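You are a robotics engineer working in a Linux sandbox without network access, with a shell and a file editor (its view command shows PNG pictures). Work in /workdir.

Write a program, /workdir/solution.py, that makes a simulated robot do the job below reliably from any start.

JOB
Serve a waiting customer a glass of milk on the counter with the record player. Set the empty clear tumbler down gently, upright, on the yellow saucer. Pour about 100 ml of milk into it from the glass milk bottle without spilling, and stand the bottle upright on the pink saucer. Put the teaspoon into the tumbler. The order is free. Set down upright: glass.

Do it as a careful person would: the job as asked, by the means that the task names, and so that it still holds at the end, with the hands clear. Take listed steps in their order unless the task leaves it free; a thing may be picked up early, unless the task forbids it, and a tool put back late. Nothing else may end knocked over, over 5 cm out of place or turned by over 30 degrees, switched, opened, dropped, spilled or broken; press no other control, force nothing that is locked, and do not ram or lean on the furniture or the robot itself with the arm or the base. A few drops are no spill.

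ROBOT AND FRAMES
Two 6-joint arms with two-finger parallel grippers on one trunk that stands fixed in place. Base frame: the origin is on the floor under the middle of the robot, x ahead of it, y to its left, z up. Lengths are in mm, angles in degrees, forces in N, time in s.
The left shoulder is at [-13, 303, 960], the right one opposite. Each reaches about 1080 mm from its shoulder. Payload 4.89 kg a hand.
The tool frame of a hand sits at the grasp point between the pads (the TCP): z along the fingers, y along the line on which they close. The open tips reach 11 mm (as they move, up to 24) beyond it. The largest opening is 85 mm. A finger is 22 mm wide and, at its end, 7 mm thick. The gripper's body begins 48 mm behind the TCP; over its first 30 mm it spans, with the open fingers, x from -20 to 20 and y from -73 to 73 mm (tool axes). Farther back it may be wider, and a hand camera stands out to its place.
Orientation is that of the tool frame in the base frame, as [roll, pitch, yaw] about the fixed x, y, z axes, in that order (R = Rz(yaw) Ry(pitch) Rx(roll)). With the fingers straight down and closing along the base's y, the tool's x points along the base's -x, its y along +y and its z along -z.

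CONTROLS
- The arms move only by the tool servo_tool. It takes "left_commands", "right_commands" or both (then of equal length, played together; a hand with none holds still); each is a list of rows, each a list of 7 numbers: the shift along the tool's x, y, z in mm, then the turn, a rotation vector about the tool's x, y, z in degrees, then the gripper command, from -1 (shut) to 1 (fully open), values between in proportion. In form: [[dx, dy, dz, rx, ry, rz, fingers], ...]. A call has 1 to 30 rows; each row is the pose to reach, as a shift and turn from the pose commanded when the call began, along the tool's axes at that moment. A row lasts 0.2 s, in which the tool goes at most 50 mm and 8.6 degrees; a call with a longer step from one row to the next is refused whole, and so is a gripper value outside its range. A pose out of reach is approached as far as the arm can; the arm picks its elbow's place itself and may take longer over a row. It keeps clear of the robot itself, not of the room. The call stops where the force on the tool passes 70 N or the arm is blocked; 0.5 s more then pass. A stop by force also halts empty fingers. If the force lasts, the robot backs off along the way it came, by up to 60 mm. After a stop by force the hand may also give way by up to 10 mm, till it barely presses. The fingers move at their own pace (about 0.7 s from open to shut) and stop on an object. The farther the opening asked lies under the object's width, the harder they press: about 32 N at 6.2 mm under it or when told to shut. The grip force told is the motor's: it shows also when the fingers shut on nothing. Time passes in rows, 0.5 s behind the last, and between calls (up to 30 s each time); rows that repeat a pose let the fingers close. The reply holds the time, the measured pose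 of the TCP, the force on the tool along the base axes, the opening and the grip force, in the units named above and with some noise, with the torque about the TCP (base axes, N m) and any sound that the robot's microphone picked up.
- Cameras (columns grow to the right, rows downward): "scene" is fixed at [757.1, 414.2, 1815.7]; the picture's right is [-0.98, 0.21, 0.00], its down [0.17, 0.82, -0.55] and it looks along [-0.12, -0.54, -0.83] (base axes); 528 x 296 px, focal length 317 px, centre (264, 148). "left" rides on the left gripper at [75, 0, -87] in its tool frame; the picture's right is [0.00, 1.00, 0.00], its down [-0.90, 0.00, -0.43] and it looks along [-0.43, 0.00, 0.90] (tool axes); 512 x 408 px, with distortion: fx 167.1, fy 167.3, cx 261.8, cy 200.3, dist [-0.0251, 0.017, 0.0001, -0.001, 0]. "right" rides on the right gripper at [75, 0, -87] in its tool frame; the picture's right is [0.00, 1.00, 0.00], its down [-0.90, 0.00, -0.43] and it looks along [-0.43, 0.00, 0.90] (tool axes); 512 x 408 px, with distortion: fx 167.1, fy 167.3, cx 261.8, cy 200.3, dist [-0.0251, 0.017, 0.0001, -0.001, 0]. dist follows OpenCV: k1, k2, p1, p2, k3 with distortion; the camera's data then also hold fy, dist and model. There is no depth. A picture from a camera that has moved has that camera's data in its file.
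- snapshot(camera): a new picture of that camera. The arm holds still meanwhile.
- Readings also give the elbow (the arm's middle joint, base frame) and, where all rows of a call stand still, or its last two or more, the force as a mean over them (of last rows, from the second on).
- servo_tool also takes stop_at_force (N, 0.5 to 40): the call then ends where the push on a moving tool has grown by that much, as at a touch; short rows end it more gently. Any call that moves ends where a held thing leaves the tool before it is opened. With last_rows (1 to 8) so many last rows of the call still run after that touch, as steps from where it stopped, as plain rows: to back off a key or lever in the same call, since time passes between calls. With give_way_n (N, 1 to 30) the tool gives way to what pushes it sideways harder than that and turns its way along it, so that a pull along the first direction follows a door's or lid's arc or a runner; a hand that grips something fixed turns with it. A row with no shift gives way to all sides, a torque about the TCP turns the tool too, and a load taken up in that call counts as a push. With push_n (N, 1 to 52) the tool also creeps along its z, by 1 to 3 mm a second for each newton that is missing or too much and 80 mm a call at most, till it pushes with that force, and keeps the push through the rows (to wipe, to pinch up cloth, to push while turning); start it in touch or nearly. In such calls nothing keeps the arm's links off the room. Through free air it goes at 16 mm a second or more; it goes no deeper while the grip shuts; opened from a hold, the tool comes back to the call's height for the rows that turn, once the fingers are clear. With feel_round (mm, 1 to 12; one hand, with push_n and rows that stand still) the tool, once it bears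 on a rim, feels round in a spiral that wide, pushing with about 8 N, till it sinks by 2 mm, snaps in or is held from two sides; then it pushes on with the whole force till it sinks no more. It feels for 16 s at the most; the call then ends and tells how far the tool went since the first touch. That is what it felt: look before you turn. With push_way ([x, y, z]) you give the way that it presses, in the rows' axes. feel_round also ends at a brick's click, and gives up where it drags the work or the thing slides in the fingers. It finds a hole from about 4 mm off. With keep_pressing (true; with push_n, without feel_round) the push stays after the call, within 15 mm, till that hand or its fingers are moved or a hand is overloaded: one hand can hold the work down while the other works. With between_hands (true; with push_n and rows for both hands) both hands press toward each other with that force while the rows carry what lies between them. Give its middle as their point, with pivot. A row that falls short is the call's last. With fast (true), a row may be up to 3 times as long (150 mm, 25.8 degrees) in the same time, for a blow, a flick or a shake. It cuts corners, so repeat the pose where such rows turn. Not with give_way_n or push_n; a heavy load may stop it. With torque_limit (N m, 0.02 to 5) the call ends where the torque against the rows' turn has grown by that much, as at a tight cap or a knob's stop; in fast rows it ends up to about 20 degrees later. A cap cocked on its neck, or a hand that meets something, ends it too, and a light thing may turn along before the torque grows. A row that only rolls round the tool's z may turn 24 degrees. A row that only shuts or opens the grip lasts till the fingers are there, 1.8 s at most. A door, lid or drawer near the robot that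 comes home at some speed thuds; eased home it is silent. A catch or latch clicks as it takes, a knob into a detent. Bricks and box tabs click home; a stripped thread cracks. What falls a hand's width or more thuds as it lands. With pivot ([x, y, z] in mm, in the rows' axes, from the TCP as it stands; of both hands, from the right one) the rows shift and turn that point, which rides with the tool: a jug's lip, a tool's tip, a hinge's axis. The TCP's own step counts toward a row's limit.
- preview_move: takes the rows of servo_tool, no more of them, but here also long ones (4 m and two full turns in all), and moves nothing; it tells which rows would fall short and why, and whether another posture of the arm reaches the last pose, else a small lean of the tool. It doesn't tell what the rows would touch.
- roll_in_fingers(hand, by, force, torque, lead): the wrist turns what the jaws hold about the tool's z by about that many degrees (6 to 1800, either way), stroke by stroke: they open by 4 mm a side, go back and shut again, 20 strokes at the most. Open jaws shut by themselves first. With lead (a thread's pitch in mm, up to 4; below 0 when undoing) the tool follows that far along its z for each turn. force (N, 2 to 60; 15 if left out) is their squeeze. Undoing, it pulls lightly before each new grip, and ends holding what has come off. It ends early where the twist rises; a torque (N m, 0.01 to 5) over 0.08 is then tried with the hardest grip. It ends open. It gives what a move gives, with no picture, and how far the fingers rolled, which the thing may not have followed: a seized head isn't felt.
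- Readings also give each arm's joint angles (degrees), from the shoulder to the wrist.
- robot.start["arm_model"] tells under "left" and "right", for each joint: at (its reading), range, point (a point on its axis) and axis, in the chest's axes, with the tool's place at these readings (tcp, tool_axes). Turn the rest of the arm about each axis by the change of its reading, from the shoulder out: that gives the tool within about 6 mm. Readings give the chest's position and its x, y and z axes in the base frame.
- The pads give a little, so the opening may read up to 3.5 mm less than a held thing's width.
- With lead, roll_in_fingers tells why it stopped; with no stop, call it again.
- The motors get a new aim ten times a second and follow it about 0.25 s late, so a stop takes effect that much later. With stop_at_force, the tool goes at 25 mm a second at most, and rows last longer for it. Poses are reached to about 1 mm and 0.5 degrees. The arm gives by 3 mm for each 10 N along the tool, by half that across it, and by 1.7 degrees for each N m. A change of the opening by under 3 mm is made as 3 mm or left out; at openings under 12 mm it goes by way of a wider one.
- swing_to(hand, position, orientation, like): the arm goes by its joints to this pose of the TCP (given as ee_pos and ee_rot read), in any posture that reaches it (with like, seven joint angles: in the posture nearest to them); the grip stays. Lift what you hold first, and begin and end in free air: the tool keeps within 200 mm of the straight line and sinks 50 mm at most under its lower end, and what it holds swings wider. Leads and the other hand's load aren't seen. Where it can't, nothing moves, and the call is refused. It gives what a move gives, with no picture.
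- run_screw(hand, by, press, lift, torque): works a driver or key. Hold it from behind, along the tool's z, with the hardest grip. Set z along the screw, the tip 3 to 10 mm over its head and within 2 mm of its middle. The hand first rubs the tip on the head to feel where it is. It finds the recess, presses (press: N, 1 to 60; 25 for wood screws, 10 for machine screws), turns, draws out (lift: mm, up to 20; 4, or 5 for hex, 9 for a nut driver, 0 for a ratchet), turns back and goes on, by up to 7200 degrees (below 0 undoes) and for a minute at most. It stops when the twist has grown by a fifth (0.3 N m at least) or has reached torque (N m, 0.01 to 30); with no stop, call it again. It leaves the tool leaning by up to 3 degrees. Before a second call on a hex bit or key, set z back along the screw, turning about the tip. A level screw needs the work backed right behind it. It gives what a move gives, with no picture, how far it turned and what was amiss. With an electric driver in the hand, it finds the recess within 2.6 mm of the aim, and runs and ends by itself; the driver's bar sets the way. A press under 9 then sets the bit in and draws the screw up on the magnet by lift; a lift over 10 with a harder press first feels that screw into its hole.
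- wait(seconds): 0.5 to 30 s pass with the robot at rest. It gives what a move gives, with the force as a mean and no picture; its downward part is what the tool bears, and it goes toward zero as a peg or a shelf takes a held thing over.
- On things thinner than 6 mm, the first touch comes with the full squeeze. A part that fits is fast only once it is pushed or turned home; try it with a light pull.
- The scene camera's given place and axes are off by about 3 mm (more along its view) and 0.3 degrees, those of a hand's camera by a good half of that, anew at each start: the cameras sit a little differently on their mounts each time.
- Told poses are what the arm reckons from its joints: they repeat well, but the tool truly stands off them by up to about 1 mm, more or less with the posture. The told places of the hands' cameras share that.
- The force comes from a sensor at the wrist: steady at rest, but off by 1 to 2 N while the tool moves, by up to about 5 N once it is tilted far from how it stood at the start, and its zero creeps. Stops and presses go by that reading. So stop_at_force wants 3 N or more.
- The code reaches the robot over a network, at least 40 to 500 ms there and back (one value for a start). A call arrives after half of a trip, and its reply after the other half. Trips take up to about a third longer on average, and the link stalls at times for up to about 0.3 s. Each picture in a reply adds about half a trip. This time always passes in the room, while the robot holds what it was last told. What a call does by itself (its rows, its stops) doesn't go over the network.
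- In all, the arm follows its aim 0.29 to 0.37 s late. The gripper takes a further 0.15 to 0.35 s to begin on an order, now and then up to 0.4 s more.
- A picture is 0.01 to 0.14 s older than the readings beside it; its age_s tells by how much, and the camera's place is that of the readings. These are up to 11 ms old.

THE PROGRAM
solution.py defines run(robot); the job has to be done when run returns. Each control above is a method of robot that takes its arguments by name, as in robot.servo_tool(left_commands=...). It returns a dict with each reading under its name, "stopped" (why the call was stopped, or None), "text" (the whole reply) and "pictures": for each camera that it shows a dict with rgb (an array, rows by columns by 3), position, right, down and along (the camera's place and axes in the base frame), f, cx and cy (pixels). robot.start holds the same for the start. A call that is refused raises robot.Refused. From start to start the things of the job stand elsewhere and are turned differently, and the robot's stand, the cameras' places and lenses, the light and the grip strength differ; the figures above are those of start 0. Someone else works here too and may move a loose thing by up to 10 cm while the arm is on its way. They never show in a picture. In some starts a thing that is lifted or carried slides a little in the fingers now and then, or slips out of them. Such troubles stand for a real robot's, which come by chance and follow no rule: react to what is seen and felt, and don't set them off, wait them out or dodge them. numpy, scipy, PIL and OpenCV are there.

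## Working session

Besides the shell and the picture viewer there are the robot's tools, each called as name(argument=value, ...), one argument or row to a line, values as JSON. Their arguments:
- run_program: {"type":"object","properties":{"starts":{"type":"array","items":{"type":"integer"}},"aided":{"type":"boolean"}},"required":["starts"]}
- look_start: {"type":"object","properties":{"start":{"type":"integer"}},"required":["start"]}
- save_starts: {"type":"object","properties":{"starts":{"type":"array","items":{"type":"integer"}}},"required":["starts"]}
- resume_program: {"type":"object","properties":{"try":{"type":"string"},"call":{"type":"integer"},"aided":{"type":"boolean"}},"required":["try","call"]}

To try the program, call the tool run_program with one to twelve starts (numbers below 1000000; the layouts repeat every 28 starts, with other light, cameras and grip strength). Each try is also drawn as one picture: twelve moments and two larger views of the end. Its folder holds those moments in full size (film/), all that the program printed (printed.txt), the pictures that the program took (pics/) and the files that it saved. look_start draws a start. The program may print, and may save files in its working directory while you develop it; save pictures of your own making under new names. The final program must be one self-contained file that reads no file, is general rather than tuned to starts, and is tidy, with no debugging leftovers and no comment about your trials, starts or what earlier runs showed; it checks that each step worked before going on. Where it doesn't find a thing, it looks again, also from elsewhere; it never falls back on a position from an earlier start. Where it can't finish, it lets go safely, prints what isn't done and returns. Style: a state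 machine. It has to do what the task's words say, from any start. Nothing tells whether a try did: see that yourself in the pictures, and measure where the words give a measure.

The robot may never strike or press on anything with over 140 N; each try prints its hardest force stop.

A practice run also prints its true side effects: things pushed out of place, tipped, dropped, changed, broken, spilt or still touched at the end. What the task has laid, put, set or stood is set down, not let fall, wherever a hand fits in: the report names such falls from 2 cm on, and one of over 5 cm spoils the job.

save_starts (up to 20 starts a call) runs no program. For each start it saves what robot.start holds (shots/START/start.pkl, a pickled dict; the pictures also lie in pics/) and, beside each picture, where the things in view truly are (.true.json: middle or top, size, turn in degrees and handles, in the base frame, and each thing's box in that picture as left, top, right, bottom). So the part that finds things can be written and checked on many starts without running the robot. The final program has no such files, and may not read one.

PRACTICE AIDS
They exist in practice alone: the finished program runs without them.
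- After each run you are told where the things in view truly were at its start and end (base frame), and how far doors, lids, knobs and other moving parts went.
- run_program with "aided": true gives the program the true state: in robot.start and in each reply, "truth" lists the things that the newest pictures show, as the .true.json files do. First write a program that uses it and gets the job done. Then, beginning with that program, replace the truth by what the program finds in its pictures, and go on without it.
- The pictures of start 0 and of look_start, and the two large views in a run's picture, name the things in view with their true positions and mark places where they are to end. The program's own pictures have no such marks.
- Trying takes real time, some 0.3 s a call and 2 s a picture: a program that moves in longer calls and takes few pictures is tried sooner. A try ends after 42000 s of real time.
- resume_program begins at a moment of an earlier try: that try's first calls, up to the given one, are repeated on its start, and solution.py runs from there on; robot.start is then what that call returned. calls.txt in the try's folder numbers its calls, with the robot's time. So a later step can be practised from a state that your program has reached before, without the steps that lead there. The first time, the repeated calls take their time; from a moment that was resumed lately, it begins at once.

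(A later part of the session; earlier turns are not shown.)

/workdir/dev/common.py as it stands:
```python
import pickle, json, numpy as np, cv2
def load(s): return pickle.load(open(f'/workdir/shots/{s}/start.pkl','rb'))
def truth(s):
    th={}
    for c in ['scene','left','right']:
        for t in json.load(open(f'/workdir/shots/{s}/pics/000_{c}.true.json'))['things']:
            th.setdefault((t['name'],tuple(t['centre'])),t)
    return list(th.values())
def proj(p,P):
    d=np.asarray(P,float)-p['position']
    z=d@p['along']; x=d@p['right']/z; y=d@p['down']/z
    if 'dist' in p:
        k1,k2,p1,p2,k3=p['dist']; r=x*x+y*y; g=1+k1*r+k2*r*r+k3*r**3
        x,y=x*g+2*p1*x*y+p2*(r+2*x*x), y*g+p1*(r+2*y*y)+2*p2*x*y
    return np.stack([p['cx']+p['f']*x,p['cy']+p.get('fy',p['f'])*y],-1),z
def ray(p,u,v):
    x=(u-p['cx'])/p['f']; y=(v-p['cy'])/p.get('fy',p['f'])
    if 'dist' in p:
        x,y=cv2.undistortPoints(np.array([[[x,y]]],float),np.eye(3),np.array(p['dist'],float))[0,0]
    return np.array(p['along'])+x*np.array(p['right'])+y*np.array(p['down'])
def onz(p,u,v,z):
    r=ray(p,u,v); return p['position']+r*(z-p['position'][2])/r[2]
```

```bash
cd /workdir/dev; cat src/30_plan.py src/40_drive.py
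```

```text
# ---------------------------------------------------------------- planning

Grasp = namedtuple("Grasp", "pose posture opening standoff")
WANTED_ROOM = 22.0                       # routes keep this much room where they can
LEAST_ROOM = 4.0
SPOON_OPENING = 28.0
HOVER = {"glass": 30.0, "bottle": 42.0}  # how high over its place a load is looked at


def body_of(name):
    """Balls around a thing that can be carried, in its own frame."""
    if name == "spoon":
        return np.vstack([chain([0, 0, 15], [0, 0, 32], 15, 2), chain([0, 0, 55], [0, 0, 132], 8, 7)])
    (_, foot), (height, lip) = PROFILES[name][0], PROFILES[name][-1]
    heights = np.arange(foot, height - lip + 10, 18)
    core = np.column_stack([0 * heights, 0 * heights, heights, radius_of(name, heights)])
    edges = np.vstack([ring(foot - 5, 10) + 6 * UP, ring(lip - 5, 10) + (height - 6) * UP])
    return np.vstack([core, np.column_stack([edges, np.full(len(edges), 6.0)])])


def posts_of(name, thing):
    """Upright cylinders around a thing where it stands or lies."""
    x, y, z = thing.p
    if lies(thing):
        spots, radius, height = ((18, 52, 86, 120), 20, 15) if name == "spoon" else ((22, 68), 44, 72)
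        return [[*(thing.p + spot * thing.R[:, 2])[:2], radius, TOP, TOP + height] for spot in spots]
    if name == "spoon":
        return [[x, y, 60, z, z + SPOON_LENGTH]]
    if name in SAUCERS:
        return [[x, y, SAUCER_RADIUS, TOP, TOP + SAUCER_HEIGHT]]
    if name == "glass":
        return [[x, y, 36, z, z + GLASS_HEIGHT]]
    return [[x, y, 40, z, z + 128], [x, y, 35, z, z + 150], [x, y, 28, z, z + BOTTLE_HEIGHT]]


class Space:
    """The room that one arm has, with a given opening and load, among the furniture and things."""

    def __init__(self, counter, things, hand, posture, opening, load=None):
        self.counter, self.things, self.hand, self.posture = counter, things, hand, posture
        self.opening, self.load = opening, load
        self.tool = hand_balls(opening)
        if load:
            self.tool = np.vstack([self.tool, carry(body_of(load.name), load.p, load.R)])
        posts = [post for name, thing in things.items() for post in posts_of(name, thing)]
        self.posts = np.array(posts + [[0, 0, 0, 0, 0]], float)

    def without(self, *names, load=None):
        """The same space with some things, which are about to be touched, left out."""
        things = {name: thing for name, thing in self.things.items() if name not in names}
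        return Space(self.counter, things, self.hand, self.posture, self.opening, load)

    def room(self, poses):
        """The least gap at each pose; far below zero where the arm doesn't reach."""
        p, R = np.array([pose.p for pose in poses]), np.array([pose.R for pose in poses])
        _, reached, arm = solve_arm(self.hand, p, R, self.posture)
        room = np.full(len(poses), -1e3)
        if reached.any():
            balls = np.concatenate([arm[reached], carry(self.tool, p[reached], R[reached])], -2)
            room[reached] = np.minimum(self.counter.gaps(balls), post_gaps(balls, self.posts)).min(-1)
        return room

    def least(self, *stops):
        """The least gap on straight ways through some poses."""
        return self.room([stops[0]] + along(stops, 15, 5)).min()

    def hidden(self, pose, glass):
        """The share of the glass that the hand's camera can't see from a pose."""
        points = np.vstack([ring(33, 8) + height * UP for height in (0, 40, GLASS_HEIGHT)])
        sights = (glass.p + points - pose.p) @ pose.R - CAMERA
        near = self.tool[np.linalg.norm(self.tool[:, :3] - CAMERA, axis=1) > 45]
        covered = free_lengths(CAMERA, unit(sights), near) < np.linalg.norm(sights, axis=1)
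        return np.mean(covered | (unit(sights) @ CAMERA_AXIS < 0.6))

    def inward(self, pose):
        return unit((SHOULDER[self.hand] - pose.p) * [1, 1, 0])

    def route(self, start, goal):
        """The stops of a short way with enough room, without the start; None if there is none."""
        start_room, goal_room = np.maximum(self.room([start, goal]), -30)
        if goal_room < LEAST_ROOM - 2:
            return None

        def slack(a, b):
            poses = between(a, b, 15, 5)
            places = np.array([pose.p for pose in poses])
            needed = np.minimum(start_room + 0.1 * np.linalg.norm(places - start.p, axis=1),
                                goal_room + 0.1 * np.linalg.norm(places - goal.p, axis=1))
            return (self.room(poses) - np.minimum(needed - 2, WANTED_ROOM)).min()

        def exits(pose):
            ways = [UP * 0] + [self.inward(pose) * d for d in (60, 150, 280)]
            ways += [-unit(pose.R[:, 2] * [1, 1, 0] + 1e-6) * d for d in (70, 150)]
            stops = [shifted(pose, way + UP * h) for way in ways for h in (0, 50, 110, 180)]
            return [(stop, slack(pose, stop) if i else 0.0) for i, stop in enumerate(stops)]

        def length(option):
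            stops = [start, option[0][0], option[1][0], goal]
            return sum(np.linalg.norm(b.p - a.p) for a, b in zip(stops, stops[1:]))

        if slack(start, goal) >= 0:
            return [goal]
        best_slack, best = -0.6 * WANTED_ROOM, None
        arrivals = exits(goal)
        for (a, leaving), (b, arriving) in sorted(((a, b) for a in exits(start) for b in arrivals), key=length):
            if min(leaving, arriving) > best_slack:
                spare = min(leaving, arriving, slack(a, b))
                if spare > best_slack and self.least(a, b, goal) > min(start_room, LEAST_ROOM) - 2:
                    best_slack, best = spare, [a, b, goal]
                if best_slack >= 0:
                    break
        return best


def ranked(options):
    """Of (room, cost, option) triples the options with enough room, the best first."""
    usable = [(min(room, WANTED_ROOM) - cost, i, option)
              for i, (room, cost, option) in enumerate(options) if room >= LEAST_ROOM]
    return [option for _, _, option in sorted(usable, reverse=True)]


def yaws_toward(point, spread=60):
    """Tool yaws for reaching a point with the right arm, each with a cost for how awkward it is."""
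    straight = bearing(point - SHOULDER["right"])
    return [(straight + off, abs(off + 8) / 12) for off in np.arange(-spread, spread + 1, 5)]


def lifted(pose, by=28.0):
    """The pose raised, and drawn in a little so that a stretched arm can follow."""
    return shifted(pose, by * (UP + 0.3 * unit((SHOULDER["right"] - pose.p) * [1, 1, 0])))


def unwound(pose):
    """The hand, whose fingers point straight down, turned to the middle of the wrist's range."""
    roll = solve_arm("right", *pose, WRIST_UNDER)[0][5]
    return Pose(pose.p, turn(UP, roll) @ pose.R)


def turning_point(space, pose):
    """The hand with its fingers straight down, high over a pose or nearer in, where the wrist can turn."""
    high = Pose(at(pose.p, max(pose.p[2], TOP + 225)), tipping(pose.R[:, 2], -UP) @ pose.R)
    return max((shifted(high, far * space.inward(high)) for far in (0, 60, 120, 200)),
               key=lambda option: min(space.least(option, unwound(option)), WANTED_ROOM))


def grasps_on(name, counter, things, posture, opening, standoff, choices, least=LEAST_ROOM):
    """Ranked grasps on a standing thing; choices are (pitch, height, short of the axis, cost)."""
    space = Space(counter, things, "right", posture, opening).without(name)
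    foot, axis, options = things[name].p, things[name].R[:, 2], []
    for yaw, awkward in yaws_toward(foot):
        for pitch, height, short, cost in choices:
            R = aim(yaw, pitch, 0 if posture == WRIST_UNDER else 180)
            pose = Pose(foot + height * axis - short * heading(yaw), R)
            room = space.least(backed(pose, standoff), pose, lifted(pose))
            if room >= least:
                options.append((room, awkward + cost, Grasp(pose, posture, opening, standoff)))
    return ranked(options)


def fallen_glass_grasps(counter, things, least):
    """Ranked grasps from above that slant toward the foot, so that the glass can be stood up."""
    glass, options = things["glass"], []
    space = Space(counter, things, "right", WRIST_UNDER, FULL_OPENING).without("glass")
    for slant, twist in combinations([24, 30, 37, 45], [0, -6, 6, -12, 12]):
        pose = Pose(glass.p + 68 * glass.R[:, 2], aim(bearing(glass.R[:, 2]) + twist, 90 + slant))
        room = min(space.least(turning_point(space, pose), backed(pose, 80)),
                   space.least(backed(pose, 80), pose, lifted(pose)))
        if room >= least:
            options.append((room, abs(twist) / 2 + abs(slant - 37) / 4,
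                            Grasp(pose, WRIST_UNDER, FULL_OPENING, 80)))
    return ranked(options)


def glass_grasps(counter, things, least=LEAST_ROOM):
    if lies(things["glass"]):
        return fallen_glass_grasps(counter, things, least)
    choices = [(pitch, 71, 0, abs(pitch - 50) / 10) for pitch in (35, 43, 50, 60, 72)]
    return grasps_on("glass", counter, things, WRIST_UNDER, FULL_OPENING, 80, choices, least)


def body_grasps(counter, things, least=LEAST_ROOM):
    """Level grasps round the bottle's body, fit for pouring."""
    choices = [(10, 88, 3, 0), (0, 88, 2, 1), (0, 100, 2, 2), (10, 100, 3, 1), (18, 102, 4, 3)]
    return grasps_on("bottle", counter, things, WRIST_OVER, FULL_OPENING, 70, choices, least)


def neck_grasps(counter, things):
    """Grasps by the neck, which reach farther and over other things, fit only for carrying."""
    choices = [(pitch, NECK_HEIGHT + (11 + short * np.sin(np.radians(pitch))) / np.cos(np.radians(pitch)),
                short, abs(pitch - 30) / 10 + 1.5 * short) for pitch in (15, 22, 30, 40) for short in (-2, 2, 6, 10)]
    return (grasps_on("bottle", counter, things, WRIST_UNDER, 74.0, 60, choices[::4], WANTED_ROOM / 2)
            or grasps_on("bottle", counter, things, WRIST_UNDER, 63.0, 60, choices))


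def spoon_grasps(counter, things):
    """Ranked grasps from above near the handle's end, with the bowl on the camera's side."""
    spoon, options = things["spoon"], []
    under = [saucer for saucer in SAUCERS if apart(things[saucer].p, middle_of(spoon)) < SAUCER_RADIUS]
    space = Space(counter, things, "right", WRIST_UNDER, SPOON_OPENING).without("spoon", *under)
    for from_end in (26, 20, 32):
        place = at(spoon.p + (SPOON_LENGTH - from_end) * spoon.R[:, 2], TOP + finger_tips(SPOON_OPENING))
        for twist in (0, -5, 5, -10, 10, -15, 15):
            pose = Pose(place, aim(bearing(spoon.R[:, 2]) + twist, 90))
            room = space.least(backed(pose, 80), backed(pose, 12))
            options.append((room, abs(twist) / 2 + abs(from_end - 26) / 2,
                            Grasp(pose, WRIST_UNDER, SPOON_OPENING, 80)))
    return ranked(options)


def upright_at(load, pose, foot):
    """The tool pose, facing as pose does, that stands the load upright with its foot at a point."""
    held = thing_at(load, pose)
    return tool_for(load, Pose(foot, tipping(held.R[:, 2], UP) @ held.R))


def set_downs(space, pose, foot):
    """Ranked tool poses that stand the load upright with its foot at a point."""
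    load, options = space.load, []
    start = upright_at(load, pose, foot)
    under = [saucer for saucer in SAUCERS if apart(space.things[saucer].p, foot) < SAUCER_RADIUS]
    empty = Space(space.counter, space.things, "right", space.posture, FULL_OPENING)
    laden = space.without(*under, load=load)
    for yaw, awkward in yaws_toward(foot):
        goal = upright_at(load, Pose(foot, turn(UP, yaw - bearing(start.R[:, 2])) @ start.R), foot)
        room = min(empty.least(backed(goal, 80), goal),
                   laden.least(shifted(goal, HOVER[load.name] * UP)))
        options.append((room, awkward, goal))
    return ranked(options)


def free_places(space):
    """Places on the counter where a thing can stand, within easy reach and clear of all else."""
    places = search_area(space.counter, None, 40).reshape(-1, 3)
    balls = np.column_stack([places + 5 * UP, np.full(len(places), 60.0)])
    handy = space.counter.to_own(places)[:, 0] < 390
    return list(places[handy & space.counter.bare(places, 70) & (post_gaps(balls, space.posts) > 0)])


Pour = namedtuple("Pour", "yaw side")    # the way the fingers point; +1 tips to their left, -1 right
POUR_TILTS = np.arange(0, 101, 5.0)


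def pour_pose(load, glass, pour, tilt):
    """The tool pose with the bottle tilted, its lip over the glass and its neck clear of the rim."""
    way = heading(pour.yaw + 90 * pour.side)
    forward = unit(load.R[2] * [1, 1, 0])
    upright = turn(UP, pour.yaw - bearing(forward))
    R = turn(np.cross(UP, way), tilt) @ upright
    lip = BOTTLE_HEIGHT * UP + radius_of("bottle", BOTTLE_HEIGHT) * (upright.T @ way)
    short = np.interp(tilt, [0, 35, 60, 70], [70, 34, 5, -6])
    above = np.interp(tilt, [0, 35, 60, 70, 80, 90], [130, 104, 55, 33, 22, 15])
    return tool_for(load, Pose(glass.p + (GLASS_HEIGHT + above) * UP - short * way - R @ lip, R))


def pours(space, glass):
    """Ranked ways to tip the held bottle over the glass."""
    others, arm_only = space.without("glass", load=space.load), space.without()
    options = []
    for yaw, awkward in yaws_toward(glass.p):
        for side in (1, -1):
            poses = [pour_pose(space.load, glass, Pour(yaw, side), tilt) for tilt in POUR_TILTS]
            room = min(others.room(poses).min(), arm_only.room(poses).min())
            options.append((room, awkward + (side < 0), Pour(yaw, side)))
    return ranked(options)


def level_viewpoints(space, glass, pour, most_hidden):
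    """Ranked poses with the bottle upright, from which the camera sees the glass beside it."""
    upright, options = pour_pose(space.load, glass, pour, 0), []
    for back, aside, rise in combinations([100, 130, 160, 70], [80, 60, 40], [-10, 10, 40, 70]):
        pose = shifted(upright, rise * UP - back * heading(pour.yaw) - aside * heading(pour.yaw + 90 * pour.side))
        hidden = space.hidden(pose, glass)
        if hidden <= most_hidden:
            options.append((space.least(pose, upright), (rise + abs(back - 100) - aside) / 12 + 50 * hidden, pose))
    return ranked(options)


def pour_plans(space, glass):
    """Ways to pour, each with a viewpoint; those with a clear view of the glass come first."""
    ways = pours(space, glass)
    return ((pour, pose) for most_hidden in (0.1, 1.0) for pour in ways
            for pose in level_viewpoints(space, glass, pour, most_hidden)[:2])


SPOON_DROP = 115.0                       # the spoon is lowered into the glass from this high


def over_glass(load, glass, goal):
    """The pose from which the spoon is lowered to a goal: its tip is over the middle of the glass."""
    return shifted(goal, at(glass.p - thing_at(load, goal).p, SPOON_DROP))


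def spoon_insertions(space, glass):
    """Ranked tool poses that stand the held spoon, leaning a little, on the bottom of the glass."""
    options = []
    empty = Space(space.counter, space.things, "right", space.posture, 30.0)
    for yaw, awkward in yaws_toward(glass.p):
        for pitch in (20, 25, 30, 45, 60):
            R = aim(yaw, pitch)
            handle = R @ space.load.R[:, 2]
            if handle[2] > np.cos(np.radians(33)):
                goal = Pose(glass.p + at(-30 * handle, FLOORS["glass"]) - R @ space.load.p, R)
                room = empty.least(backed(goal, 60), goal, over_glass(space.load, glass, goal))
                options.append((room + 6, awkward + abs(pitch - 22) / 3, goal))
    return ranked(options)


def spoon_viewpoints(space, glass, goal):
    """Ranked poses short of an insertion, from which the camera sees the glass beside the spoon."""
    forward, over, options = unit(goal.R[:, 2] * [1, 1, 0]), over_glass(space.load, glass, goal), []
    for back, aside, rise in combinations([70, 100, 40], [55, -55, 75, -75], [50, 80, SPOON_DROP]):
        pose = shifted(goal, rise * UP - back * forward + aside * np.cross(UP, forward))
        cost = (rise + abs(back - 70) + abs(aside)) / 12 + 50 * space.hidden(pose, glass)
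        options.append((space.least(pose, Pose(at(pose.p, over.p[2]), goal.R), over), cost, pose))
    return ranked(options)


def free_air(counter, posture):
    """A pose well clear of the furniture, where the right wrist may change its posture."""
    yaw = bearing(counter.to_base([415, 0, 0]) - SHOULDER["right"])
    R = aim(yaw - 20, 40) if posture == WRIST_UNDER else aim(yaw - 20, 15, 180)
    wrist = SHOULDER["right"] + 370 * heading(yaw - 8) + (350 if posture == WRIST_UNDER else 290) * UP
    return Pose(wrist + TOOL * R[:, 2], R)


def survey_poses(counter, attempt):
    """Poses above all loose things from which the right camera sees the free part of the counter."""
    offset = [[0, 0, 0], [-45, -50, -10], [-25, 45, 15]][attempt % 3]
    return [Pose(counter.to_base(np.add([x, y, z], offset)), aim(counter.yaw + yaw, pitch))
            for x, y, z, yaw, pitch in [(60, -400, 1190, 10, 68), (265, -330, 1160, 12, 55),
                                        (255, -150, 1160, -5, 55), (70, -90, 1190, 15, 68)]]


# ---------------------------------------------------------------- driving the robot

class Setback(Exception):
    """A step didn't work as planned; the message says how."""


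class Hand:
    """One arm with its gripper and its latest readings."""

    def __init__(self, robot, name):
        self.robot, self.name, self.reply = robot, name, robot.start
        self.command = 1.0
        self.camera_shift = np.zeros(3)

    def reading(self, key):
        return self.reply[f"{self.name}_{key}"]

    @property
    def pose(self):
        return Pose(np.array(self.reading("ee_pos"), float),
                    Rotation.from_euler("xyz", self.reading("ee_rot"), degrees=True).as_matrix())

    @property
    def posture(self):
        return WRIST_UNDER if self.reading("joint angles")[5] > 0 else WRIST_OVER

    @property
    def wound(self):
        return self.posture == WRIST_UNDER and abs(self.reading("joint angles")[6]) > 75

    @property
    def opening(self):
        return float(self.reading("grip_width"))

    def balls(self, own_camera=False):
        """Balls around the whole arm; its own camera doesn't hide anything from itself."""
        tool = hand_balls(self.opening)[:-2 if own_camera else None]
        return np.vstack([carry(tool, *self.pose), solve_arm(self.name, *self.pose, self.posture)[2]])

    def play(self, poses, **options):
        """One call through some poses; returns why it stopped, if it did."""
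        origin = self.pose
        rows = [[*(origin.R.T @ (p - origin.p)).tolist(),
                 *Rotation.from_matrix(origin.R.T @ R).as_rotvec(degrees=True).tolist(), self.command]
                for p, R in poses]
        self.reply = self.robot.servo_tool(**{f"{self.name}_commands": rows}, **options)
        return self.reply["stopped"]

    def move(self, *stops, step=36.0, swing=7.0):
        """Go straight from stop to stop."""
        poses = along([self.pose, *stops], step, swing)
        for first in range(0, len(poses), 29):
            stopped = self.play(poses[first:first + 29] + [poses[first:first + 29][-1]])
            if stopped:
                raise Setback(f"a move was stopped: {stopped}")
        if np.linalg.norm(self.pose.p - stops[-1].p) > 8:
            raise Setback("the arm fell short of its aim")

    def feel_toward(self, goal, force, step=2.0):
        """Go slowly toward a pose; tells whether something was touched on the way."""
        poses = between(self.pose, goal, step, 2.0)
        return any(self.play(poses[first:first + 30], stop_at_force=force)
                   for first in range(0, len(poses), 30))

    def set_opening(self, width):
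        self.command = float(np.clip(2 * width / FULL_OPENING - 1, -1, 1))
        self.play([self.pose])

    def swing(self, goal, posture):
        joints = solve_arm(self.name, *goal, posture)[0]
        self.reply = self.robot.swing_to(
            hand=self.name, position=goal.p.tolist(), like=np.insert(joints, 2, 0).tolist(),
            orientation=Rotation.from_matrix(goal.R).as_euler("xyz", degrees=True).tolist())
        if self.reply["stopped"] or self.posture != posture:
            raise Setback("the wrist didn't change its posture")

    def wait(self, seconds):
        self.reply = self.robot.wait(seconds=seconds)
```

```bash
cd /workdir/dev; sed -n 1,300p src/50_job.py
```

```text
# ---------------------------------------------------------------- the job

AIMED_ML, ENOUGH_ML = 100.0, 88.0
MOST_ML = 520.0                  # the bottle holds no more than this
GRIP_WIDTHS = {"glass": (62, 76), "bottle": (44, 83), "spoon": (1, 18)}
# How far a load may have moved in the fingers (see slid) and still be worked with.
FIRM_HOLD = {"glass": (12, 10, 7), "bottle": (12, 10, 7), "spoon": (30, 10, 75)}
LOST_HOLD = (45.0, 0.0, 0.0)     # what is assumed of a held load that isn't recognised
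PARKING = Pose(np.array([400.0, 390.0, 1270.0]), aim(-45, 50))
MOST_SETBACKS, MOST_TIPPINGS = 12, 7


class Job:
    """The state machine. Each state is a method that returns the next state, or None at the end.

    find_room -> survey -> choose -> take_glass -> place_glass -> choose
                                  -> take_bottle -> (pour ->) place_bottle -> choose
                                  -> take_spoon -> place_spoon -> choose
                                  -> finish
    A setback in any state leads to recover and a new survey; a setback there leads to let_go.
    After too many setbacks the machine ends, with empty hands.
    """

    def __init__(self, robot):
        self.robot = robot
        self.right, self.left = Hand(robot, "right"), Hand(robot, "left")
        self.counter = None
        self.things = {}             # what stands or lies on the counter, by name
        self.load = None             # what the right hand holds, as last seen
        self.as_taken = None         # how it sat in the fingers when they shut
        self.taken_at = None         # where the hand was then
        self.slide = np.zeros(3)     # how it has moved in them since
        self.milk = 0.0              # ml in the glass
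        self.full = None             # ml seen in the bottle when it was last taken
        self.kept = MOST_ML          # the most that it still holds, going by how far it was tipped
        self.spoon_in = False
        self.surveys = self.tippings = self.setbacks = 0

    def run(self):
        state = self.find_room
        while state:
            try:
                state = state()
            except (Setback, self.robot.Refused) as setback:
                print(f"{state.__name__}: {setback}")
                self.setbacks += 1
                ends = state in (self.find_room, self.finish, self.let_go)
                state = None if ends else self.let_go if state == self.recover else self.recover
        left_over = self.not_done()
        print("Not done: " + "; ".join(left_over) if left_over else f"Served, with {self.milk:.0f} ml of milk.")

    # ------------------------------------------------------------ what is known

    def stands_on(self, name, saucer):
        return (name in self.things and saucer in self.things and not lies(self.things[name])
                and apart(self.things[name].p, self.things[saucer].p) < 14)

    def poured(self):
        return self.milk > ENOUGH_ML

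    def holds(self):
        least, most = GRIP_WIDTHS[self.load.name] if self.load else (0, 0)
        return least < self.right.opening < most

    def not_done(self):
        steps = [(self.stands_on("glass", "yellow saucer"), "the tumbler isn't on the yellow saucer"),
                 (self.poured(), f"only {self.milk:.0f} ml of milk are poured"),
                 (self.stands_on("bottle", "pink saucer"), "the bottle isn't on the pink saucer"),
                 (self.spoon_in, "the teaspoon isn't in the tumbler"),
                 (not self.holds(), "the hand has found no safe place for what it holds")]
        return [text for done, text in steps if not done]

    def space(self):
        return Space(self.counter, self.things, "right", self.right.posture, self.right.opening, self.load)

    # ------------------------------------------------------------ looking

    def view(self, camera, picture):
        blockers = [hand.balls(own_camera=hand.name == camera) for hand in (self.right, self.left)]
        if self.counter:
            blockers.append(self.counter.blockers())
        for hand in (self.right, self.left):
            if hand.name == camera:
                picture = {**picture, "position": picture["position"] + hand.pose.R @ hand.camera_shift}
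        return View(picture, np.vstack(blockers))

    def look(self, *cameras):
        return [self.view(camera, self.robot.snapshot(camera=camera)["pictures"][camera])
                for camera in cameras]

    def find_again(self, name, views, weight=0.4):
        """Update a thing's place from new pictures; returns how far it was off.

        Where the old place and the new one agree, the new one counts with a given weight.
        """
        before = self.things[name]
        if name == "spoon":
            found = find_spoon(views, self.counter, middle_of(before))
        elif lies(before):
            found = find_fallen_glass(views, self.counter, before)
        else:
            found = find_round(name, views, self.counter, self.things, before.p, self.milk)
        if found is None:
            raise Setback(f"the {name} isn't where it was")
        off = max(apart(found.p, before.p), apart(middle_of(found), middle_of(before)))
        self.things[name] = found if off > 8 else shifted(found, (1 - weight) * (before.p - found.p))
        return off

    def check_grip(self):
        if self.load and not self.holds():
            raise Setback(f"the {self.load.name} isn't in the hand")

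    def see_load(self, view):
        """Update how the load sits in the fingers; returns how far its foot has moved.

        A bottle that hangs by its neck stays plumb and has no room to slide.
        """
        self.check_grip()
        if np.linalg.norm(self.as_taken.p) > NECK_HEIGHT:
            return 0.0
        slide = find_slide(self.as_taken, view, self.right.pose)
        self.slide = np.array(LOST_HOLD) if slide is None else slide
        places, turns = slid(self.as_taken, self.slide[None])
        before, self.load = self.load, self.load._replace(p=places[0], R=turns[0])
        return float(np.linalg.norm(self.load.p - before.p))

    def check_hold(self):
        if (np.abs(self.slide) > FIRM_HOLD[self.load.name]).any():
            raise Setback(f"the {self.load.name} has slid in the fingers")

    # ------------------------------------------------------------ moving

    def travel(self, goal):
        route = self.space().route(self.right.pose, goal)
        if route is None:
            raise Setback("there is no free way")
        self.right.move(*route, step=20.0 if self.load else 42.0)
        self.check_grip()

    def first_reachable(self, options, pose_of=lambda option: option):
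        space = self.space()
        for option in islice(options, 12):
            if space.route(self.right.pose, pose_of(option)):
                return option
        raise Setback("there is no room for the hand")

    def take_posture(self, posture):
        if self.right.posture != posture:
            self.travel(free_air(self.counter, self.right.posture))
            self.right.swing(free_air(self.counter, posture), posture)

    def rise_and_unwind(self):
        """Raise the hand, point its fingers down, and turn the wrist to the middle of its range."""
        high = turning_point(self.space(), self.right.pose)
        self.travel(high)
        self.right.move(unwound(high))
        self.check_grip()

    def wind_for(self, pose):
        """Go high over a place with the fingers down, and turn the wrist there as a pose needs it."""
        high = turning_point(self.space(), pose)
        self.travel(unwound(high))
        self.right.move(high)

    def withdraw(self):
        """Open the empty hand, and draw it back and up, clear of whatever may stand about it."""
        self.right.set_opening(self.right.opening + 20)
        space, pose = self.space(), self.right.pose
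        way_back = space.least(pose, backed(pose, 60)) > min(space.least(pose), LEAST_ROOM) - 2
        if way_back and pose.p[2] < TOP + 240:
            self.right.move(backed(pose, 60), step=14.0)
        if self.right.wound:
            self.rise_and_unwind()
        high = Pose(at(self.right.pose.p, max(self.right.pose.p[2], TOP + 270)), self.right.pose.R)
        self.travel(self.first_reachable(shifted(high, far * space.inward(high)) for far in (0, 60, 150, 280)))

    # ------------------------------------------------------------ taking and putting

    def line_up(self, name, plan):
        """Bring the open hand before a thing and look at it; returns the grasp that fits what is seen."""
        for _ in range(4):
            grasps = plan(self.counter, self.things)
            if not grasps:
                raise Setback(f"there is no room to grasp the {name}")
            self.take_posture(grasps[0].posture)
            self.right.set_opening(grasps[0].opening)
            if lies(self.things[name]):
                self.wind_for(grasps[0].pose)
            grasp = self.first_reachable(grasps, lambda option: backed(option.pose, option.standoff))
            self.travel(backed(grasp.pose, grasp.standoff))
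            relation = holding(name, self.things[name], grasp.pose)
            for _ in range(3):
                view, = self.look("right")
                off = self.find_again(name, [view], weight=1.0)
                if off > 12:
                    break
                if name == "bottle":
                    self.full = milk_in(name, view, self.things[name]) or self.full
                pose = tool_for(relation, self.things[name])
                self.right.move(backed(pose, grasp.standoff))
                if off < 4:
                    return pose
        raise Setback(f"the {name} doesn't stay in one place")

    def take(self, name, plan):
        pose = self.line_up(name, plan)
        if name == "spoon":
            self.right.move(backed(pose, 24), step=14.0)
            if not self.right.feel_toward(backed(pose, -6), 4.0):
                raise Setback("the fingers didn't reach the counter")
        elif self.right.feel_toward(pose, 9.0, step=5.0):
            raise Setback(f"the fingers met something on their way round the {name}")
        self.right.set_opening(0)
        self.taken_at, self.slide = self.right.pose, np.zeros(3)
        thing = self.things.pop(name)
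        self.load = self.as_taken = centred(holding(name, thing, self.taken_at))
        self.check_grip()
        self.right.move(lifted(self.right.pose), step=8.0)
        if lies(thing):
            self.rise_and_unwind()
        self.see_load(*self.look("right"))
        self.check_hold()

    def lower_until_touch(self, lowest):
        """Lower the hand until it is stopped twice at one height."""
        for attempt in range(5):
            height = self.right.pose.p[2]
            if not self.right.feel_toward(lowest, 4.0, step=1.6):
                break
            self.check_grip()
            if attempt and height - self.right.pose.p[2] < 1.2:
                return
        raise Setback(f"the {self.load.name} found nothing to rest on")

    def carry_over(self, feet):
        """Bring the load just over the first of some places where it can be stood; returns that place."""
        space, pose = self.space(), self.right.pose
        options = ((foot, shifted(goal, HOVER[self.load.name] * UP)) for foot in feet
                   for goal in set_downs(space, pose, foot)[:12 if len(feet) == 1 else 3])
        foot, over = self.first_reachable(options, lambda option: option[1])
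        self.travel(over)
        return foot

    def put_down(self, foot):
        """Stand the load, which hangs just over a place, there; let go and draw back."""
        name, goal = self.load.name, upright_at(self.load, self.right.pose, foot)
        self.right.move(shifted(goal, HOVER[name] * UP), step=8.0, swing=3.0)
        self.lower_until_touch(shifted(goal, -(10 + max(self.slide[0], 0)) * UP))
        if self.right.pose.p[2] > goal.p[2] + 10:
            self.see_load(*self.look("right"))
            if thing_at(self.load, self.right.pose).p[2] > foot[2] + 10:
                self.right.move(shifted(self.right.pose, 25 * UP), step=8.0)
                raise Setback(f"something is in the way under the {name}")
        self.right.set_opening(min(self.right.opening + 20, FULL_OPENING))
        self.things[name], self.load = standing(foot), None
        self.right.move(backed(self.right.pose, 75), step=15.0)

    def put_on(self, saucer):
        name = self.load.name
        for _ in range(5):
            self.carry_over([at(self.things[saucer].p, TOP + SEATS[name])])
            views = self.look("right", "left", "scene")
            if max(self.see_load(views[0]), self.find_again(saucer, views)) < 6:
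                break
        else:
            raise Setback(f"the {saucer} doesn't stay in one place")
        self.put_down(at(self.things[saucer].p, TOP + SEATS[name]))
        views = self.look("right", "left", "scene")
        self.find_again(saucer, views)
        self.find_again(name, views)
        if not self.stands_on(name, saucer):
            raise Setback(f"the {name} isn't in the middle of the {saucer}")

    def put_back(self):
        """Lay the spoon where it was taken, or stand another load on the nearest free place."""
        if self.load.name == "spoon":
            if self.right.pose.p[2] > TOP + 100:
                self.wind_for(self.taken_at)
                self.travel(backed(self.taken_at, 80))
            self.right.feel_toward(backed(self.taken_at, 1), 4.0, step=4.0)
            self.load = None
            return
        here = thing_at(self.load, self.right.pose).p
        feet = free_places(self.space()) or [at(thing_at(self.as_taken, self.taken_at).p, TOP)]
        for _ in range(3):
            foot = self.carry_over(sorted(feet, key=lambda foot: apart(foot, here)))
            if self.see_load(*self.look("right")) < 6:
                break
        self.put_down(foot)

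    def face_with_spoon(self):
        """Hold the spoon where the camera sees the glass beside it; returns the pose that stands it inside."""
        for _ in range(4):
            space, glass = self.space(), self.things["glass"]
            plans = ((goal, pose) for goal in spoon_insertions(space, glass)
                     for pose in spoon_viewpoints(space, glass, goal)[:2])
            goal, viewpoint = self.first_reachable(plans, lambda plan: plan[1])
            self.travel(viewpoint)
```

```bash
cd /workdir/dev; sed -n 300,520p src/50_job.py; cat t_tap.py; cat t_neck2.py
```

```text
            self.travel(viewpoint)
            view, = self.look("right")
            tip = thing_at(self.load, goal).p - glass.p
            moved = self.see_load(view)
            self.check_hold()
            if self.find_again("glass", [view]) > 8:
                raise Setback("the glass has been moved")
            if moved < 12:
                return shifted(goal, self.things["glass"].p + tip - thing_at(self.load, goal).p)
        raise Setback("the spoon doesn't keep still in the fingers")

    # ------------------------------------------------------------ pouring

    def face_glass(self):
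        """Hold the bottle where the camera sees the glass beside it; returns the way to pour from there."""
        for _ in range(4):
            plans = pour_plans(self.space(), self.things["glass"])
            pour, viewpoint = self.first_reachable(plans, lambda plan: plan[1])
            self.travel(viewpoint)
            view, = self.look("right")
            self.see_load(view)
            if self.find_again("glass", [view]) < 8:
                self.see_level(view)
                return pour
        raise Setback("the glass doesn't stay in one place")

    def see_level(self, view):
        """Update the ml in the glass from its level, once the bottle has been tipped over it."""
        seen = milk_in("glass", view, self.things["glass"]) if self.kept < MOST_ML else None
        if seen:
            self.milk = (seen + self.milk) / 2 if abs(seen - self.milk) < 20 else seen

    def tip(self, pour, content):
        """Tip the bottle, which holds so many ml, over the glass until that has enough; right it again."""
        hand, glass, load = self.right, self.things["glass"], self.load

        def tilt_to(tilt, step, rise=0.0):
            now = np.degrees(np.arccos(np.clip(thing_at(load, hand.pose).R[2, 2], -1, 1)))
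            tilts = np.linspace(now, tilt, int(abs(tilt - now) / step) + 2)[1:]
            hand.move(*[shifted(pour_pose(load, glass, pour, each), rise * UP) for each in tilts], step=25.0)

        gauge = Gauge(self.milk + content, known=bool(self.full or self.milk))
        tilt = tilt_keeping(content + 2 * HOLDBACK_ML)
        try:
            tilt_to(tilt - 7, 4.0)
            self.see_load(*self.look("right"))
            self.check_hold()
            load, slide = self.load, self.slide[0]
            tilt_to(tilt, 1.0)
            while (last := tilt_keeping(gauge.total - AIMED_ML)) > tilt + 0.05:
                tilt = min(tilt + 0.6, last)
                self.kept = content = min(content, kept_at(tilt))
                tilt_to(tilt, 0.3)
                view, = self.look("right")
                gauge.update(view, glass, content)
                if gauge.known:
                    self.milk = max(gauge.total - content, 0.0)
                self.see_load(view)
                if abs(self.slide[0] - slide) > 10:
                    raise Setback("the bottle has slid in the fingers")
            hand.wait(5.0)
            tilt_to(tilt - 12, 6.0)
            hand.wait(1.5)
        except Setback:
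            tilt_to(0, 4.0, rise=50.0)
            raise
        tilt_to(0, 4.0)

    # ------------------------------------------------------------ states

    def find_room(self):
        pictures = self.robot.start["pictures"]
        for hand in (self.right, self.left):
            hand.camera_shift = camera_shift(self.view(hand.name, pictures[hand.name]), hand.pose)
        self.counter = find_counter([self.view(camera, picture) for camera, picture in pictures.items()])
        for yaw in (0, 30, -20):
            self.left.move(Pose(PARKING.p, turn(UP, yaw) @ PARKING.R))
            self.counter = self.counter or find_counter(self.look("right", "left", "scene"))
            if self.counter:
                return self.survey
        raise Setback("the counter isn't seen")

    def survey(self):
        self.take_posture(WRIST_UNDER)
        self.right.set_opening(FULL_OPENING)
        views, found = [], {}
        for pose in survey_poses(self.counter, self.surveys):
            if self.space().route(self.right.pose, pose):
                self.travel(pose)
                views += self.look("right")
        if not self.surveys:
            self.counter = refine_counter(views, self.counter, 12, 1.5)
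        self.surveys += 1
        views += self.look("left", "scene")
        for name in (*SAUCERS, "bottle", "glass"):
            toppled = name == "glass" and self.setbacks and find_fallen_glass(views, self.counter)
            self.milk = 0.0 if toppled else self.milk
            found[name] = toppled or find_round(name, views, self.counter, found, milk=self.milk)
            if found[name] is None:
                raise Setback(f"the {name} isn't seen")
            self.things[name] = found[name]
        spoon = None if self.spoon_in else find_spoon(views, self.counter)
        if spoon is None and not self.spoon_in:
            self.spoon_in = self.poured() and any(handle_shows(view, found["glass"]) for view in views)
            if not self.spoon_in:
                raise Setback("the spoon isn't seen")
        self.things["spoon"] = spoon or standing(found["glass"].p)
        return self.choose

    def choose(self):
        if not self.stands_on("glass", "yellow saucer"):
            bottle_in_way = (not self.stands_on("bottle", "pink saucer")
                             and not glass_grasps(self.counter, self.things, WANTED_ROOM / 2))
            return self.take_bottle if bottle_in_way else self.take_glass
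        if not (self.poured() and self.stands_on("bottle", "pink saucer")):
            return self.take_bottle
        return self.finish if self.spoon_in else self.take_spoon

    def take_glass(self):
        self.take("glass", glass_grasps)
        return self.place_glass

    def place_glass(self):
        self.put_on("yellow saucer")
        return self.choose

    def take_bottle(self):
        to_pour = self.stands_on("glass", "yellow saucer") and not self.poured()
        by_body = to_pour and (self.stands_on("bottle", "pink saucer")
                               or body_grasps(self.counter, self.things, WANTED_ROOM / 2))
        self.take("bottle", body_grasps if by_body else neck_grasps)
        return self.pour if by_body else self.place_bottle

    def pour(self):
        pour, viewpoint = self.face_glass(), self.right.pose
        if self.poured():
            return self.place_bottle
        self.check_hold()
        content = min(self.kept, self.full or MOST_ML)
        self.tippings += 1
        if self.tippings > MOST_TIPPINGS or content < AIMED_ML - self.milk + HOLDBACK_ML:
            self.setbacks = MOST_SETBACKS
            raise Setback("the bottle doesn't give enough milk")
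        self.tip(pour, content)
        self.travel(viewpoint)
        view, = self.look("right")
        self.see_load(view)
        self.see_level(view)
        return self.place_bottle if self.poured() else self.pour

    def place_bottle(self):
        self.put_on("pink saucer")
        return self.choose

    def take_spoon(self):
        self.take("spoon", spoon_grasps)
        return self.place_spoon

    def place_spoon(self):
        goal = self.face_with_spoon()
        over = over_glass(self.load, self.things["glass"], goal)
        self.right.move(Pose(at(self.right.pose.p, over.p[2]), goal.R), over, step=25.0)
        self.check_grip()
        self.right.feel_toward(shifted(goal, -3 * UP), 3.0, step=4.0)
        if self.holds() and self.right.pose.p[2] > goal.p[2] + 15:
            self.right.move(over, step=12.0)
            raise Setback("the spoon was stopped over the bottom of the glass")
        self.right.set_opening(30.0)
        self.things["spoon"], self.load = standing(self.things["glass"].p), None
        self.right.move(backed(self.right.pose, 70), step=14.0)
        return self.check_spoon

    def check_spoon(self):
        pose = self.right.pose
        for rise, aside in ((0, 0), (30, 45), (30, -45)):
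            if rise:
                self.travel(shifted(backed(pose, 15), rise * UP + aside * pose.R[:, 1]))
            self.spoon_in = handle_shows(*self.look("right"), self.things["glass"])
            if self.spoon_in:
                return self.choose
        raise Setback("the spoon isn't seen in the glass")

    def recover(self):
        if self.holds():
            self.put_back()
        self.load = None
        self.withdraw()
        return self.survey if self.setbacks < MOST_SETBACKS else None

    def let_go(self):
        """With no way planned, lower the load where it is and feel the way back from it."""
        hand = self.right
        if self.holds():
            held = thing_at(self.load, hand.pose)
            if not self.counter.bare(held.p, 45):
                raise Setback(f"there is no free counter under the {self.load.name}")
            if self.load.name != "spoon":
                hand.feel_toward(upright_at(self.load, hand.pose, held.p), 9.0, step=5.0)
            hand.feel_toward(Pose(at(hand.pose.p, TOP), hand.pose.R), 4.0, step=3.0)
            hand.set_opening(hand.opening + 20)
        self.load = None
        hand.feel_toward(backed(hand.pose, 70), 9.0, step=5.0)
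        hand.feel_toward(Pose(at(hand.pose.p, TOP + 270), hand.pose.R), 9.0, step=5.0)
        return self.survey if self.setbacks < MOST_SETBACKS else None

    def finish(self):
        self.withdraw()
        return None


def run(robot):
    Job(robot).run()
from data import *
ims=[]
ls=looks('013_8')
for l in ls:
    if l.i in (53,62,65,40) or (l.state[0]=='survey' and l.i in(13,16)):
        v=l.views()[0]; im=vis(v,1.6); c=l.counter
        for r,col in ((38,(0,255,0)),(33,(255,0,0))):
            p=c.to_base([415,0,0]); d=(v.eye-p)*[1,1,0]; D=np.linalg.norm(d); a=np.degrees(np.arccos(r/D))
            for s in (1,-1):
                P=np.array([p+r*heading(bearing(d)+s*a)+z*UP for z in np.arange(905,1200,6)])
                for u in (v.project(P)[0]+.5)*1.6-.5: cv2.circle(im,(int(u[0]),int(u[1])),1,col,-1)
        ims.append(label(im[:560,200:],str(l.i)))
sheet(ims,3)
from data import *
np.set_printoptions(precision=1,suppress=True,linewidth=200)
import fake
th=fake.true_things(8); th['glass']=standing(th['yellow saucer'].p); rng=np.random.default_rng(0)
for k in range(14):
    c=Counter(560+rng.normal()*1.5*(k>0),70+rng.normal()*1.5*(k>0),0); t={**th,'bottle':shifted(th['bottle'],rng.normal(size=3)*[1.5,1.5,0]*(k>0))}
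    G=neck_grasps(c,t); 
    if not G: print('none'); continue
    g=G[0]; sp=Space(c,t,'right',1,g.opening).without('bottle')
    print(len(G),g.opening,'pitch %.0f yaw %.0f short %.1f h %.0f room %.1f elbow %.0f'%(np.degrees(np.arcsin(-g.pose.R[2,2])),bearing(g.pose.R[:,2]),apart(g.pose.p,t['bottle'].p),g.pose.p[2]-TOP,sp.least(backed(g.pose,60),g.pose,lifted(g.pose)),solve_arm('right',*g.pose,1)[0][2]))
```

```bash
cd /workdir/dev; cat data.py; sed -n 1,60p fake.py; ls ../runs 2>/dev/null | head -100; ls /workdir
```

```text
import pickle,glob,os,re,sys,time
for f in sorted(glob.glob('/workdir/dev/src/*.py')): exec(open(f).read())
OFF={2:(50,0),3:(0,-50),4:(50,0),6:(0,50),11:(0,50),12:(50,-50),16:(0,-50),19:(50,0),21:(0,-50),22:(0,-50),23:(0,50),24:(0,-50),26:(50,-50),27:(50,0)}
def true_counter(s):
    s%=28
    if s==20: o=turn(UP,-45)@[560,370,0]; return Counter(o[0],o[1],-45)
    a=OFF.get(s,(0,0)); return Counter(560+a[0],70+a[1],0)
class Fake:
    Refused=RuntimeError
    def __init__(s,st): s.start=st
NAMES={'glass':'glass','milk bottle':'bottle','teaspoon':'spoon'}
def runs(pat='*'):
    return [os.path.basename(os.path.dirname(p)).replace('start','') for p in sorted(glob.glob(f'/workdir/runs/{pat}/log.pkl')) if int(os.path.basename(os.path.dirname(p))[:3])>=6]
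class Look:
    def job(s):
        j=Job(Fake(s.start)); j.right.reply=s.note['right']; j.left.reply=s.note['left']; j.counter=s.counter
        j.things={k:Pose(*v) for k,v in s.note['things'].items()}; j.load=Load(*s.note['load']) if s.note['load'] else None
        j.right.camera_shift,j.left.camera_shift=s.shifts
        if s.note.get('as_taken'): j.as_taken=Load(*s.note['as_taken'])
        j.milk=s.note.get('milk',0)
        return j
    def views(s):
        j=s.job(); return [j.view(c,p) for c,p in s.pics]
    def pose(s,n):
        t=s.truth.get(n)
        if t is None: return None
        return lying(t['centre'],t['yaw']+180) if n=='spoon' else standing(at(t['centre'],t['foot_top_z'][0]))
def looks(run):
    log=pickle.load(open(f'/workdir/runs/{run.replace("_","_start")}/log.pkl','rb')); s=int(run.split('_')[1]); c=true_counter(s); out=[]; tr={}
    j=Job(Fake(log[0][2])); shifts=[camera_shift(j.view(h.name,log[0][2]['pictures'][h.name]),h.pose) for h in (j.right,j.left)]
    for i,(n,k,r) in enumerate(log):
        if n=='note':
            if k['tag']!='look': continue
            L=Look(); L.run=run; L.i=i+1; L.note=r; L.state=[x for x in r['state'] if x not in('run','look','<module>','state')]; L.pics=[]; L.counter=c; L.start=log[0][2]; L.truth=tr; L.shifts=shifts; out.append(L); continue
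        for t in r.get('truth',[]):
            if t['name'] in NAMES: tr={**tr,NAMES[t['name']]:t}
            if t['name']=='saucer':
                near=[x for x in SAUCERS if x in tr and apart(tr[x]['centre'],t['centre'])<110]; near.sort(key=lambda x:apart(tr[x]['centre'],t['centre']))
                tr={**tr,(near[0] if near else 'pink saucer' if c.to_own(t['centre'])[1]>-50 else 'yellow saucer'):t}
        if n=='snapshot' and out: out[-1].pics.append((k['camera'],r['pictures'][k['camera']])); out[-1].truth=tr
    return out
def survey(run):
    ls=looks(run); o=[]
    for l in ls:
        if l.state[0]!='survey': break
        o.append(l)
    return [v for l in o for v in l.views()],o[-1]
def vis(v,sc=1.0):
    im=np.clip(v.rgb[:,:,::-1]*(160/np.percentile(v.rgb,80)),0,255).astype(np.uint8)
    return cv2.resize(im,None,fx=sc,fy=sc,interpolation=cv2.INTER_CUBIC)
def dots(im,v,P,col,sc=1.0):
    for u in (v.project(np.reshape(P,(-1,3)))[0]+.5)*sc-.5:
        if 0<=u[0]<im.shape[1]-1 and 0<=u[1]<im.shape[0]-1: im[int(round(u[1])),int(round(u[0]))]=col
def sheet(ims,n,path='/workdir/dev/a.png'):
    h=max(i.shape[0] for i in ims); w=max(i.shape[1] for i in ims)
    ims=[np.pad(i,((0,h-i.shape[0]),(0,w-i.shape[1]),(0,0))) for i in ims]
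    while len(ims)%n: ims.append(ims[0]*0)
    cv2.imwrite(path,np.vstack([np.hstack(ims[i:i+n]) for i in range(0,len(ims),n)]))
def label(im,t): cv2.putText(im,t,(4,14),0,0.45,(0,255,0),1); return im
SCORES=[]
_sure=sure
def sure(what,score,share=1.0):
    SCORES.append(score); return _sure(what,score,share)
# kinematic stand-in for the robot: tests planner and state machine without pictures
import sys,time,glob,pickle,traceback,warnings; warnings.simplefilter("ignore")
from common import truth
for f in sorted(glob.glob('/workdir/dev/src/*.py')): exec(compile(open(f).read(),f,'exec'))
np.set_printoptions(precision=1,suppress=True,linewidth=200)
OFF={2:(50,0),3:(0,-50),4:(50,0),6:(0,50),11:(0,50),12:(50,-50),16:(0,-50),19:(50,0),21:(0,-50),22:(0,-50),23:(0,50),24:(0,-50),26:(50,-50),27:(50,0)}
def true_counter(s):
    s%=28
    if s==20: o=turn(UP,-45)@[560,370,0]; return Counter(o[0],o[1],-45)
    a=OFF.get(s,(0,0)); return Counter(560+a[0],70+a[1],0)
def true_things(s):
    th=truth(s%28); c=true_counter(s); g=lambda n:[t for t in th if t['name']==n]
    sa=sorted(g('saucer'),key=lambda t:c.to_own(t['centre'])[1]); sp=g('teaspoon')[0]; S=lambda t:standing(at(t['centre'],TOP))
    return {'glass':S(g('glass')[0]),'bottle':S(g('milk bottle')[0]),'yellow saucer':S(sa[0]),'pink saucer':S(sa[-1]),'spoon':lying(sp['centre'],sp['yaw']+180)}
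class World:
    Refused=KeyError
    def __init__(w,s,seed):
        w.rng=np.random.default_rng(seed*100+s); w.c=true_counter(s); w.th=true_things(s); st=pickle.load(open(f'/workdir/shots/{s%28}/start.pkl','rb'))
        w.P={h:Pose(np.array(st[h+'_ee_pos'],float),Rotation.from_euler('xyz',st[h+'_ee_rot'],degrees=True).as_matrix()) for h in('left','right')}
        w.post=1; w.open=85.; w.load=None; w.t=0; w.bottle=w.rng.uniform(250,330); w.milk=0; w.ev=[]; w.spoon_in=False; w.pics=0; w.worst=(99,'')
        w.mover=w.rng.choice(list(w.th)) if seed and w.rng.random()<.6 else None; w.slides=(w.rng.random()<.5)*2 if seed else 0
        w.start=w.reply(None); w.start['pictures']={k:None for k in('left','right','scene')}
    def reply(w,stop):
        r={'stopped':stop,'clock':w.t,'text':''}
        for h,P in w.P.items():
            r[h+'_ee_pos']=P.p; r[h+'_ee_rot']=Rotation.from_matrix(P.R).as_euler('xyz',degrees=True); r[h+'_grip_width']=w.open if h=='right' else 85; r[h+'_joint angles']=[0,0,0,0,0,90*(w.post if h=='right' else 1),solve_arm('right',*P,w.post)[0][5]]
        return r
    def move_thing(w,n):
        for _ in range(200):
            d=w.rng.uniform(60,100)*heading(w.rng.uniform(0,360)); T=shifted(w.th[n],d); ps=np.array(posts_of(n,T)); b=np.c_[ps[:,:2],np.full(len(ps),TOP+5),ps[:,2]]
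            others=np.array([p for k,t in w.th.items() if k!=n for p in posts_of(k,t)],float)
            if all(w.c.bare(x[:3],x[3]+8) for x in b) and post_gaps(b,others).min()>10: w.th[n]=T; w.ev.append(f'moved {n} {d[:2]}'); return
    def servo_tool(w,left_commands=None,right_commands=None,stop_at_force=None):
        h='left' if left_commands else 'right'; rows=np.array(left_commands or right_commands); O=w.P[h]; assert len(rows)<=30; w.t+=.7
        for row in rows:
            N=Pose(O.p+O.R@row[:3],O.R@Rotation.from_rotvec(row[3:6],degrees=True).as_matrix()); P=w.P[h]; w.t+=.2
            assert np.linalg.norm(N.p-P.p)<=50 and Rotation.from_matrix(P.R.T@N.R).magnitude()<=np.radians(8.6)
            if h=='left': w.P[h]=N; continue
            st=[f.name for f in traceback.extract_stack()[-6:-2]]
            if not solve_arm('right',*N,w.post)[1]: w.ev.append(f'UNREACHABLE {st}')
            if stop_at_force and N.p[2]<P.p[2]:
                if w.load and w.load.name!='spoon':
                    f=thing_at(w.load,N).p
                    if f[2]<resting(w.load.name,f[None,:2],w.th)[0][0,2]: return w.reply('touch')
                elif N.R[2,2]<-.99 and N.p[2]<TOP+23.5: return w.reply('touch')
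            w.P[h]=N; want=(row[6]+1)*42.5
            if w.load and want>w.open+3:
                T=thing_at(w.load,N); n=w.load.name; w.load=None
                if n=='spoon' and apart(T.p,w.th['glass'].p)<25: w.spoon_in=True
                elif n=='spoon': w.th[n]=lying(middle_of(T),bearing(T.R[:,2]))
                else: f,a=resting(n,T.p[None,:2],w.th); w.th[n]=standing(f[0],a[0])
            if not w.load:
                if want==0 and w.open>0:
                    for n in('glass','bottle','spoon'):
                        if n in w.th:
                            L=holding(n,w.th[n],N); s=-L.p@L.R[:,2]
                            if np.linalg.norm(L.p+s*L.R[:,2])<22 and 0<s<180: w.load=centred(L); del w.th[n]; want=9 if n=='spoon' else 2*float(radius_of(n,s))-1
                            if w.load and n=='spoon' and w.load.name==n and SWIVEL: p,R=slid(w.load,np.array([[0,0,SWIVEL]])); w.load=Load(n,p[0],R[0])
                w.open=want
            if TOPPLE and not w.toppled and w.load and w.load.name=='glass' and 'carry_over' in [f.name for f in traceback.extract_stack()]:
003_start0
004_start0
005_start0
006_start0
007_start0
007_start1
007_start2
008_start14
008_start2
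008_start20
008_start22
008_start3
008_start4
008_start5
008_start8
009_start10
009_start18
009_start22
009_start5
009_start6
009_start7
009_start8
009_start9
010_start10
010_start18
010_start22
010_start5
010_start6
010_start7
010_start8
010_start9
011_start10
011_start11
011_start12
011_start22
011_start6
011_start9
012_start13
012_start15
012_start16
012_start17
012_start19
012_start20
012_start21
012_start23
012_start24
012_start25
012_start26
012_start27
013_start8
__pycache__
dev
pics
runs
shots
solution.py
start0
```

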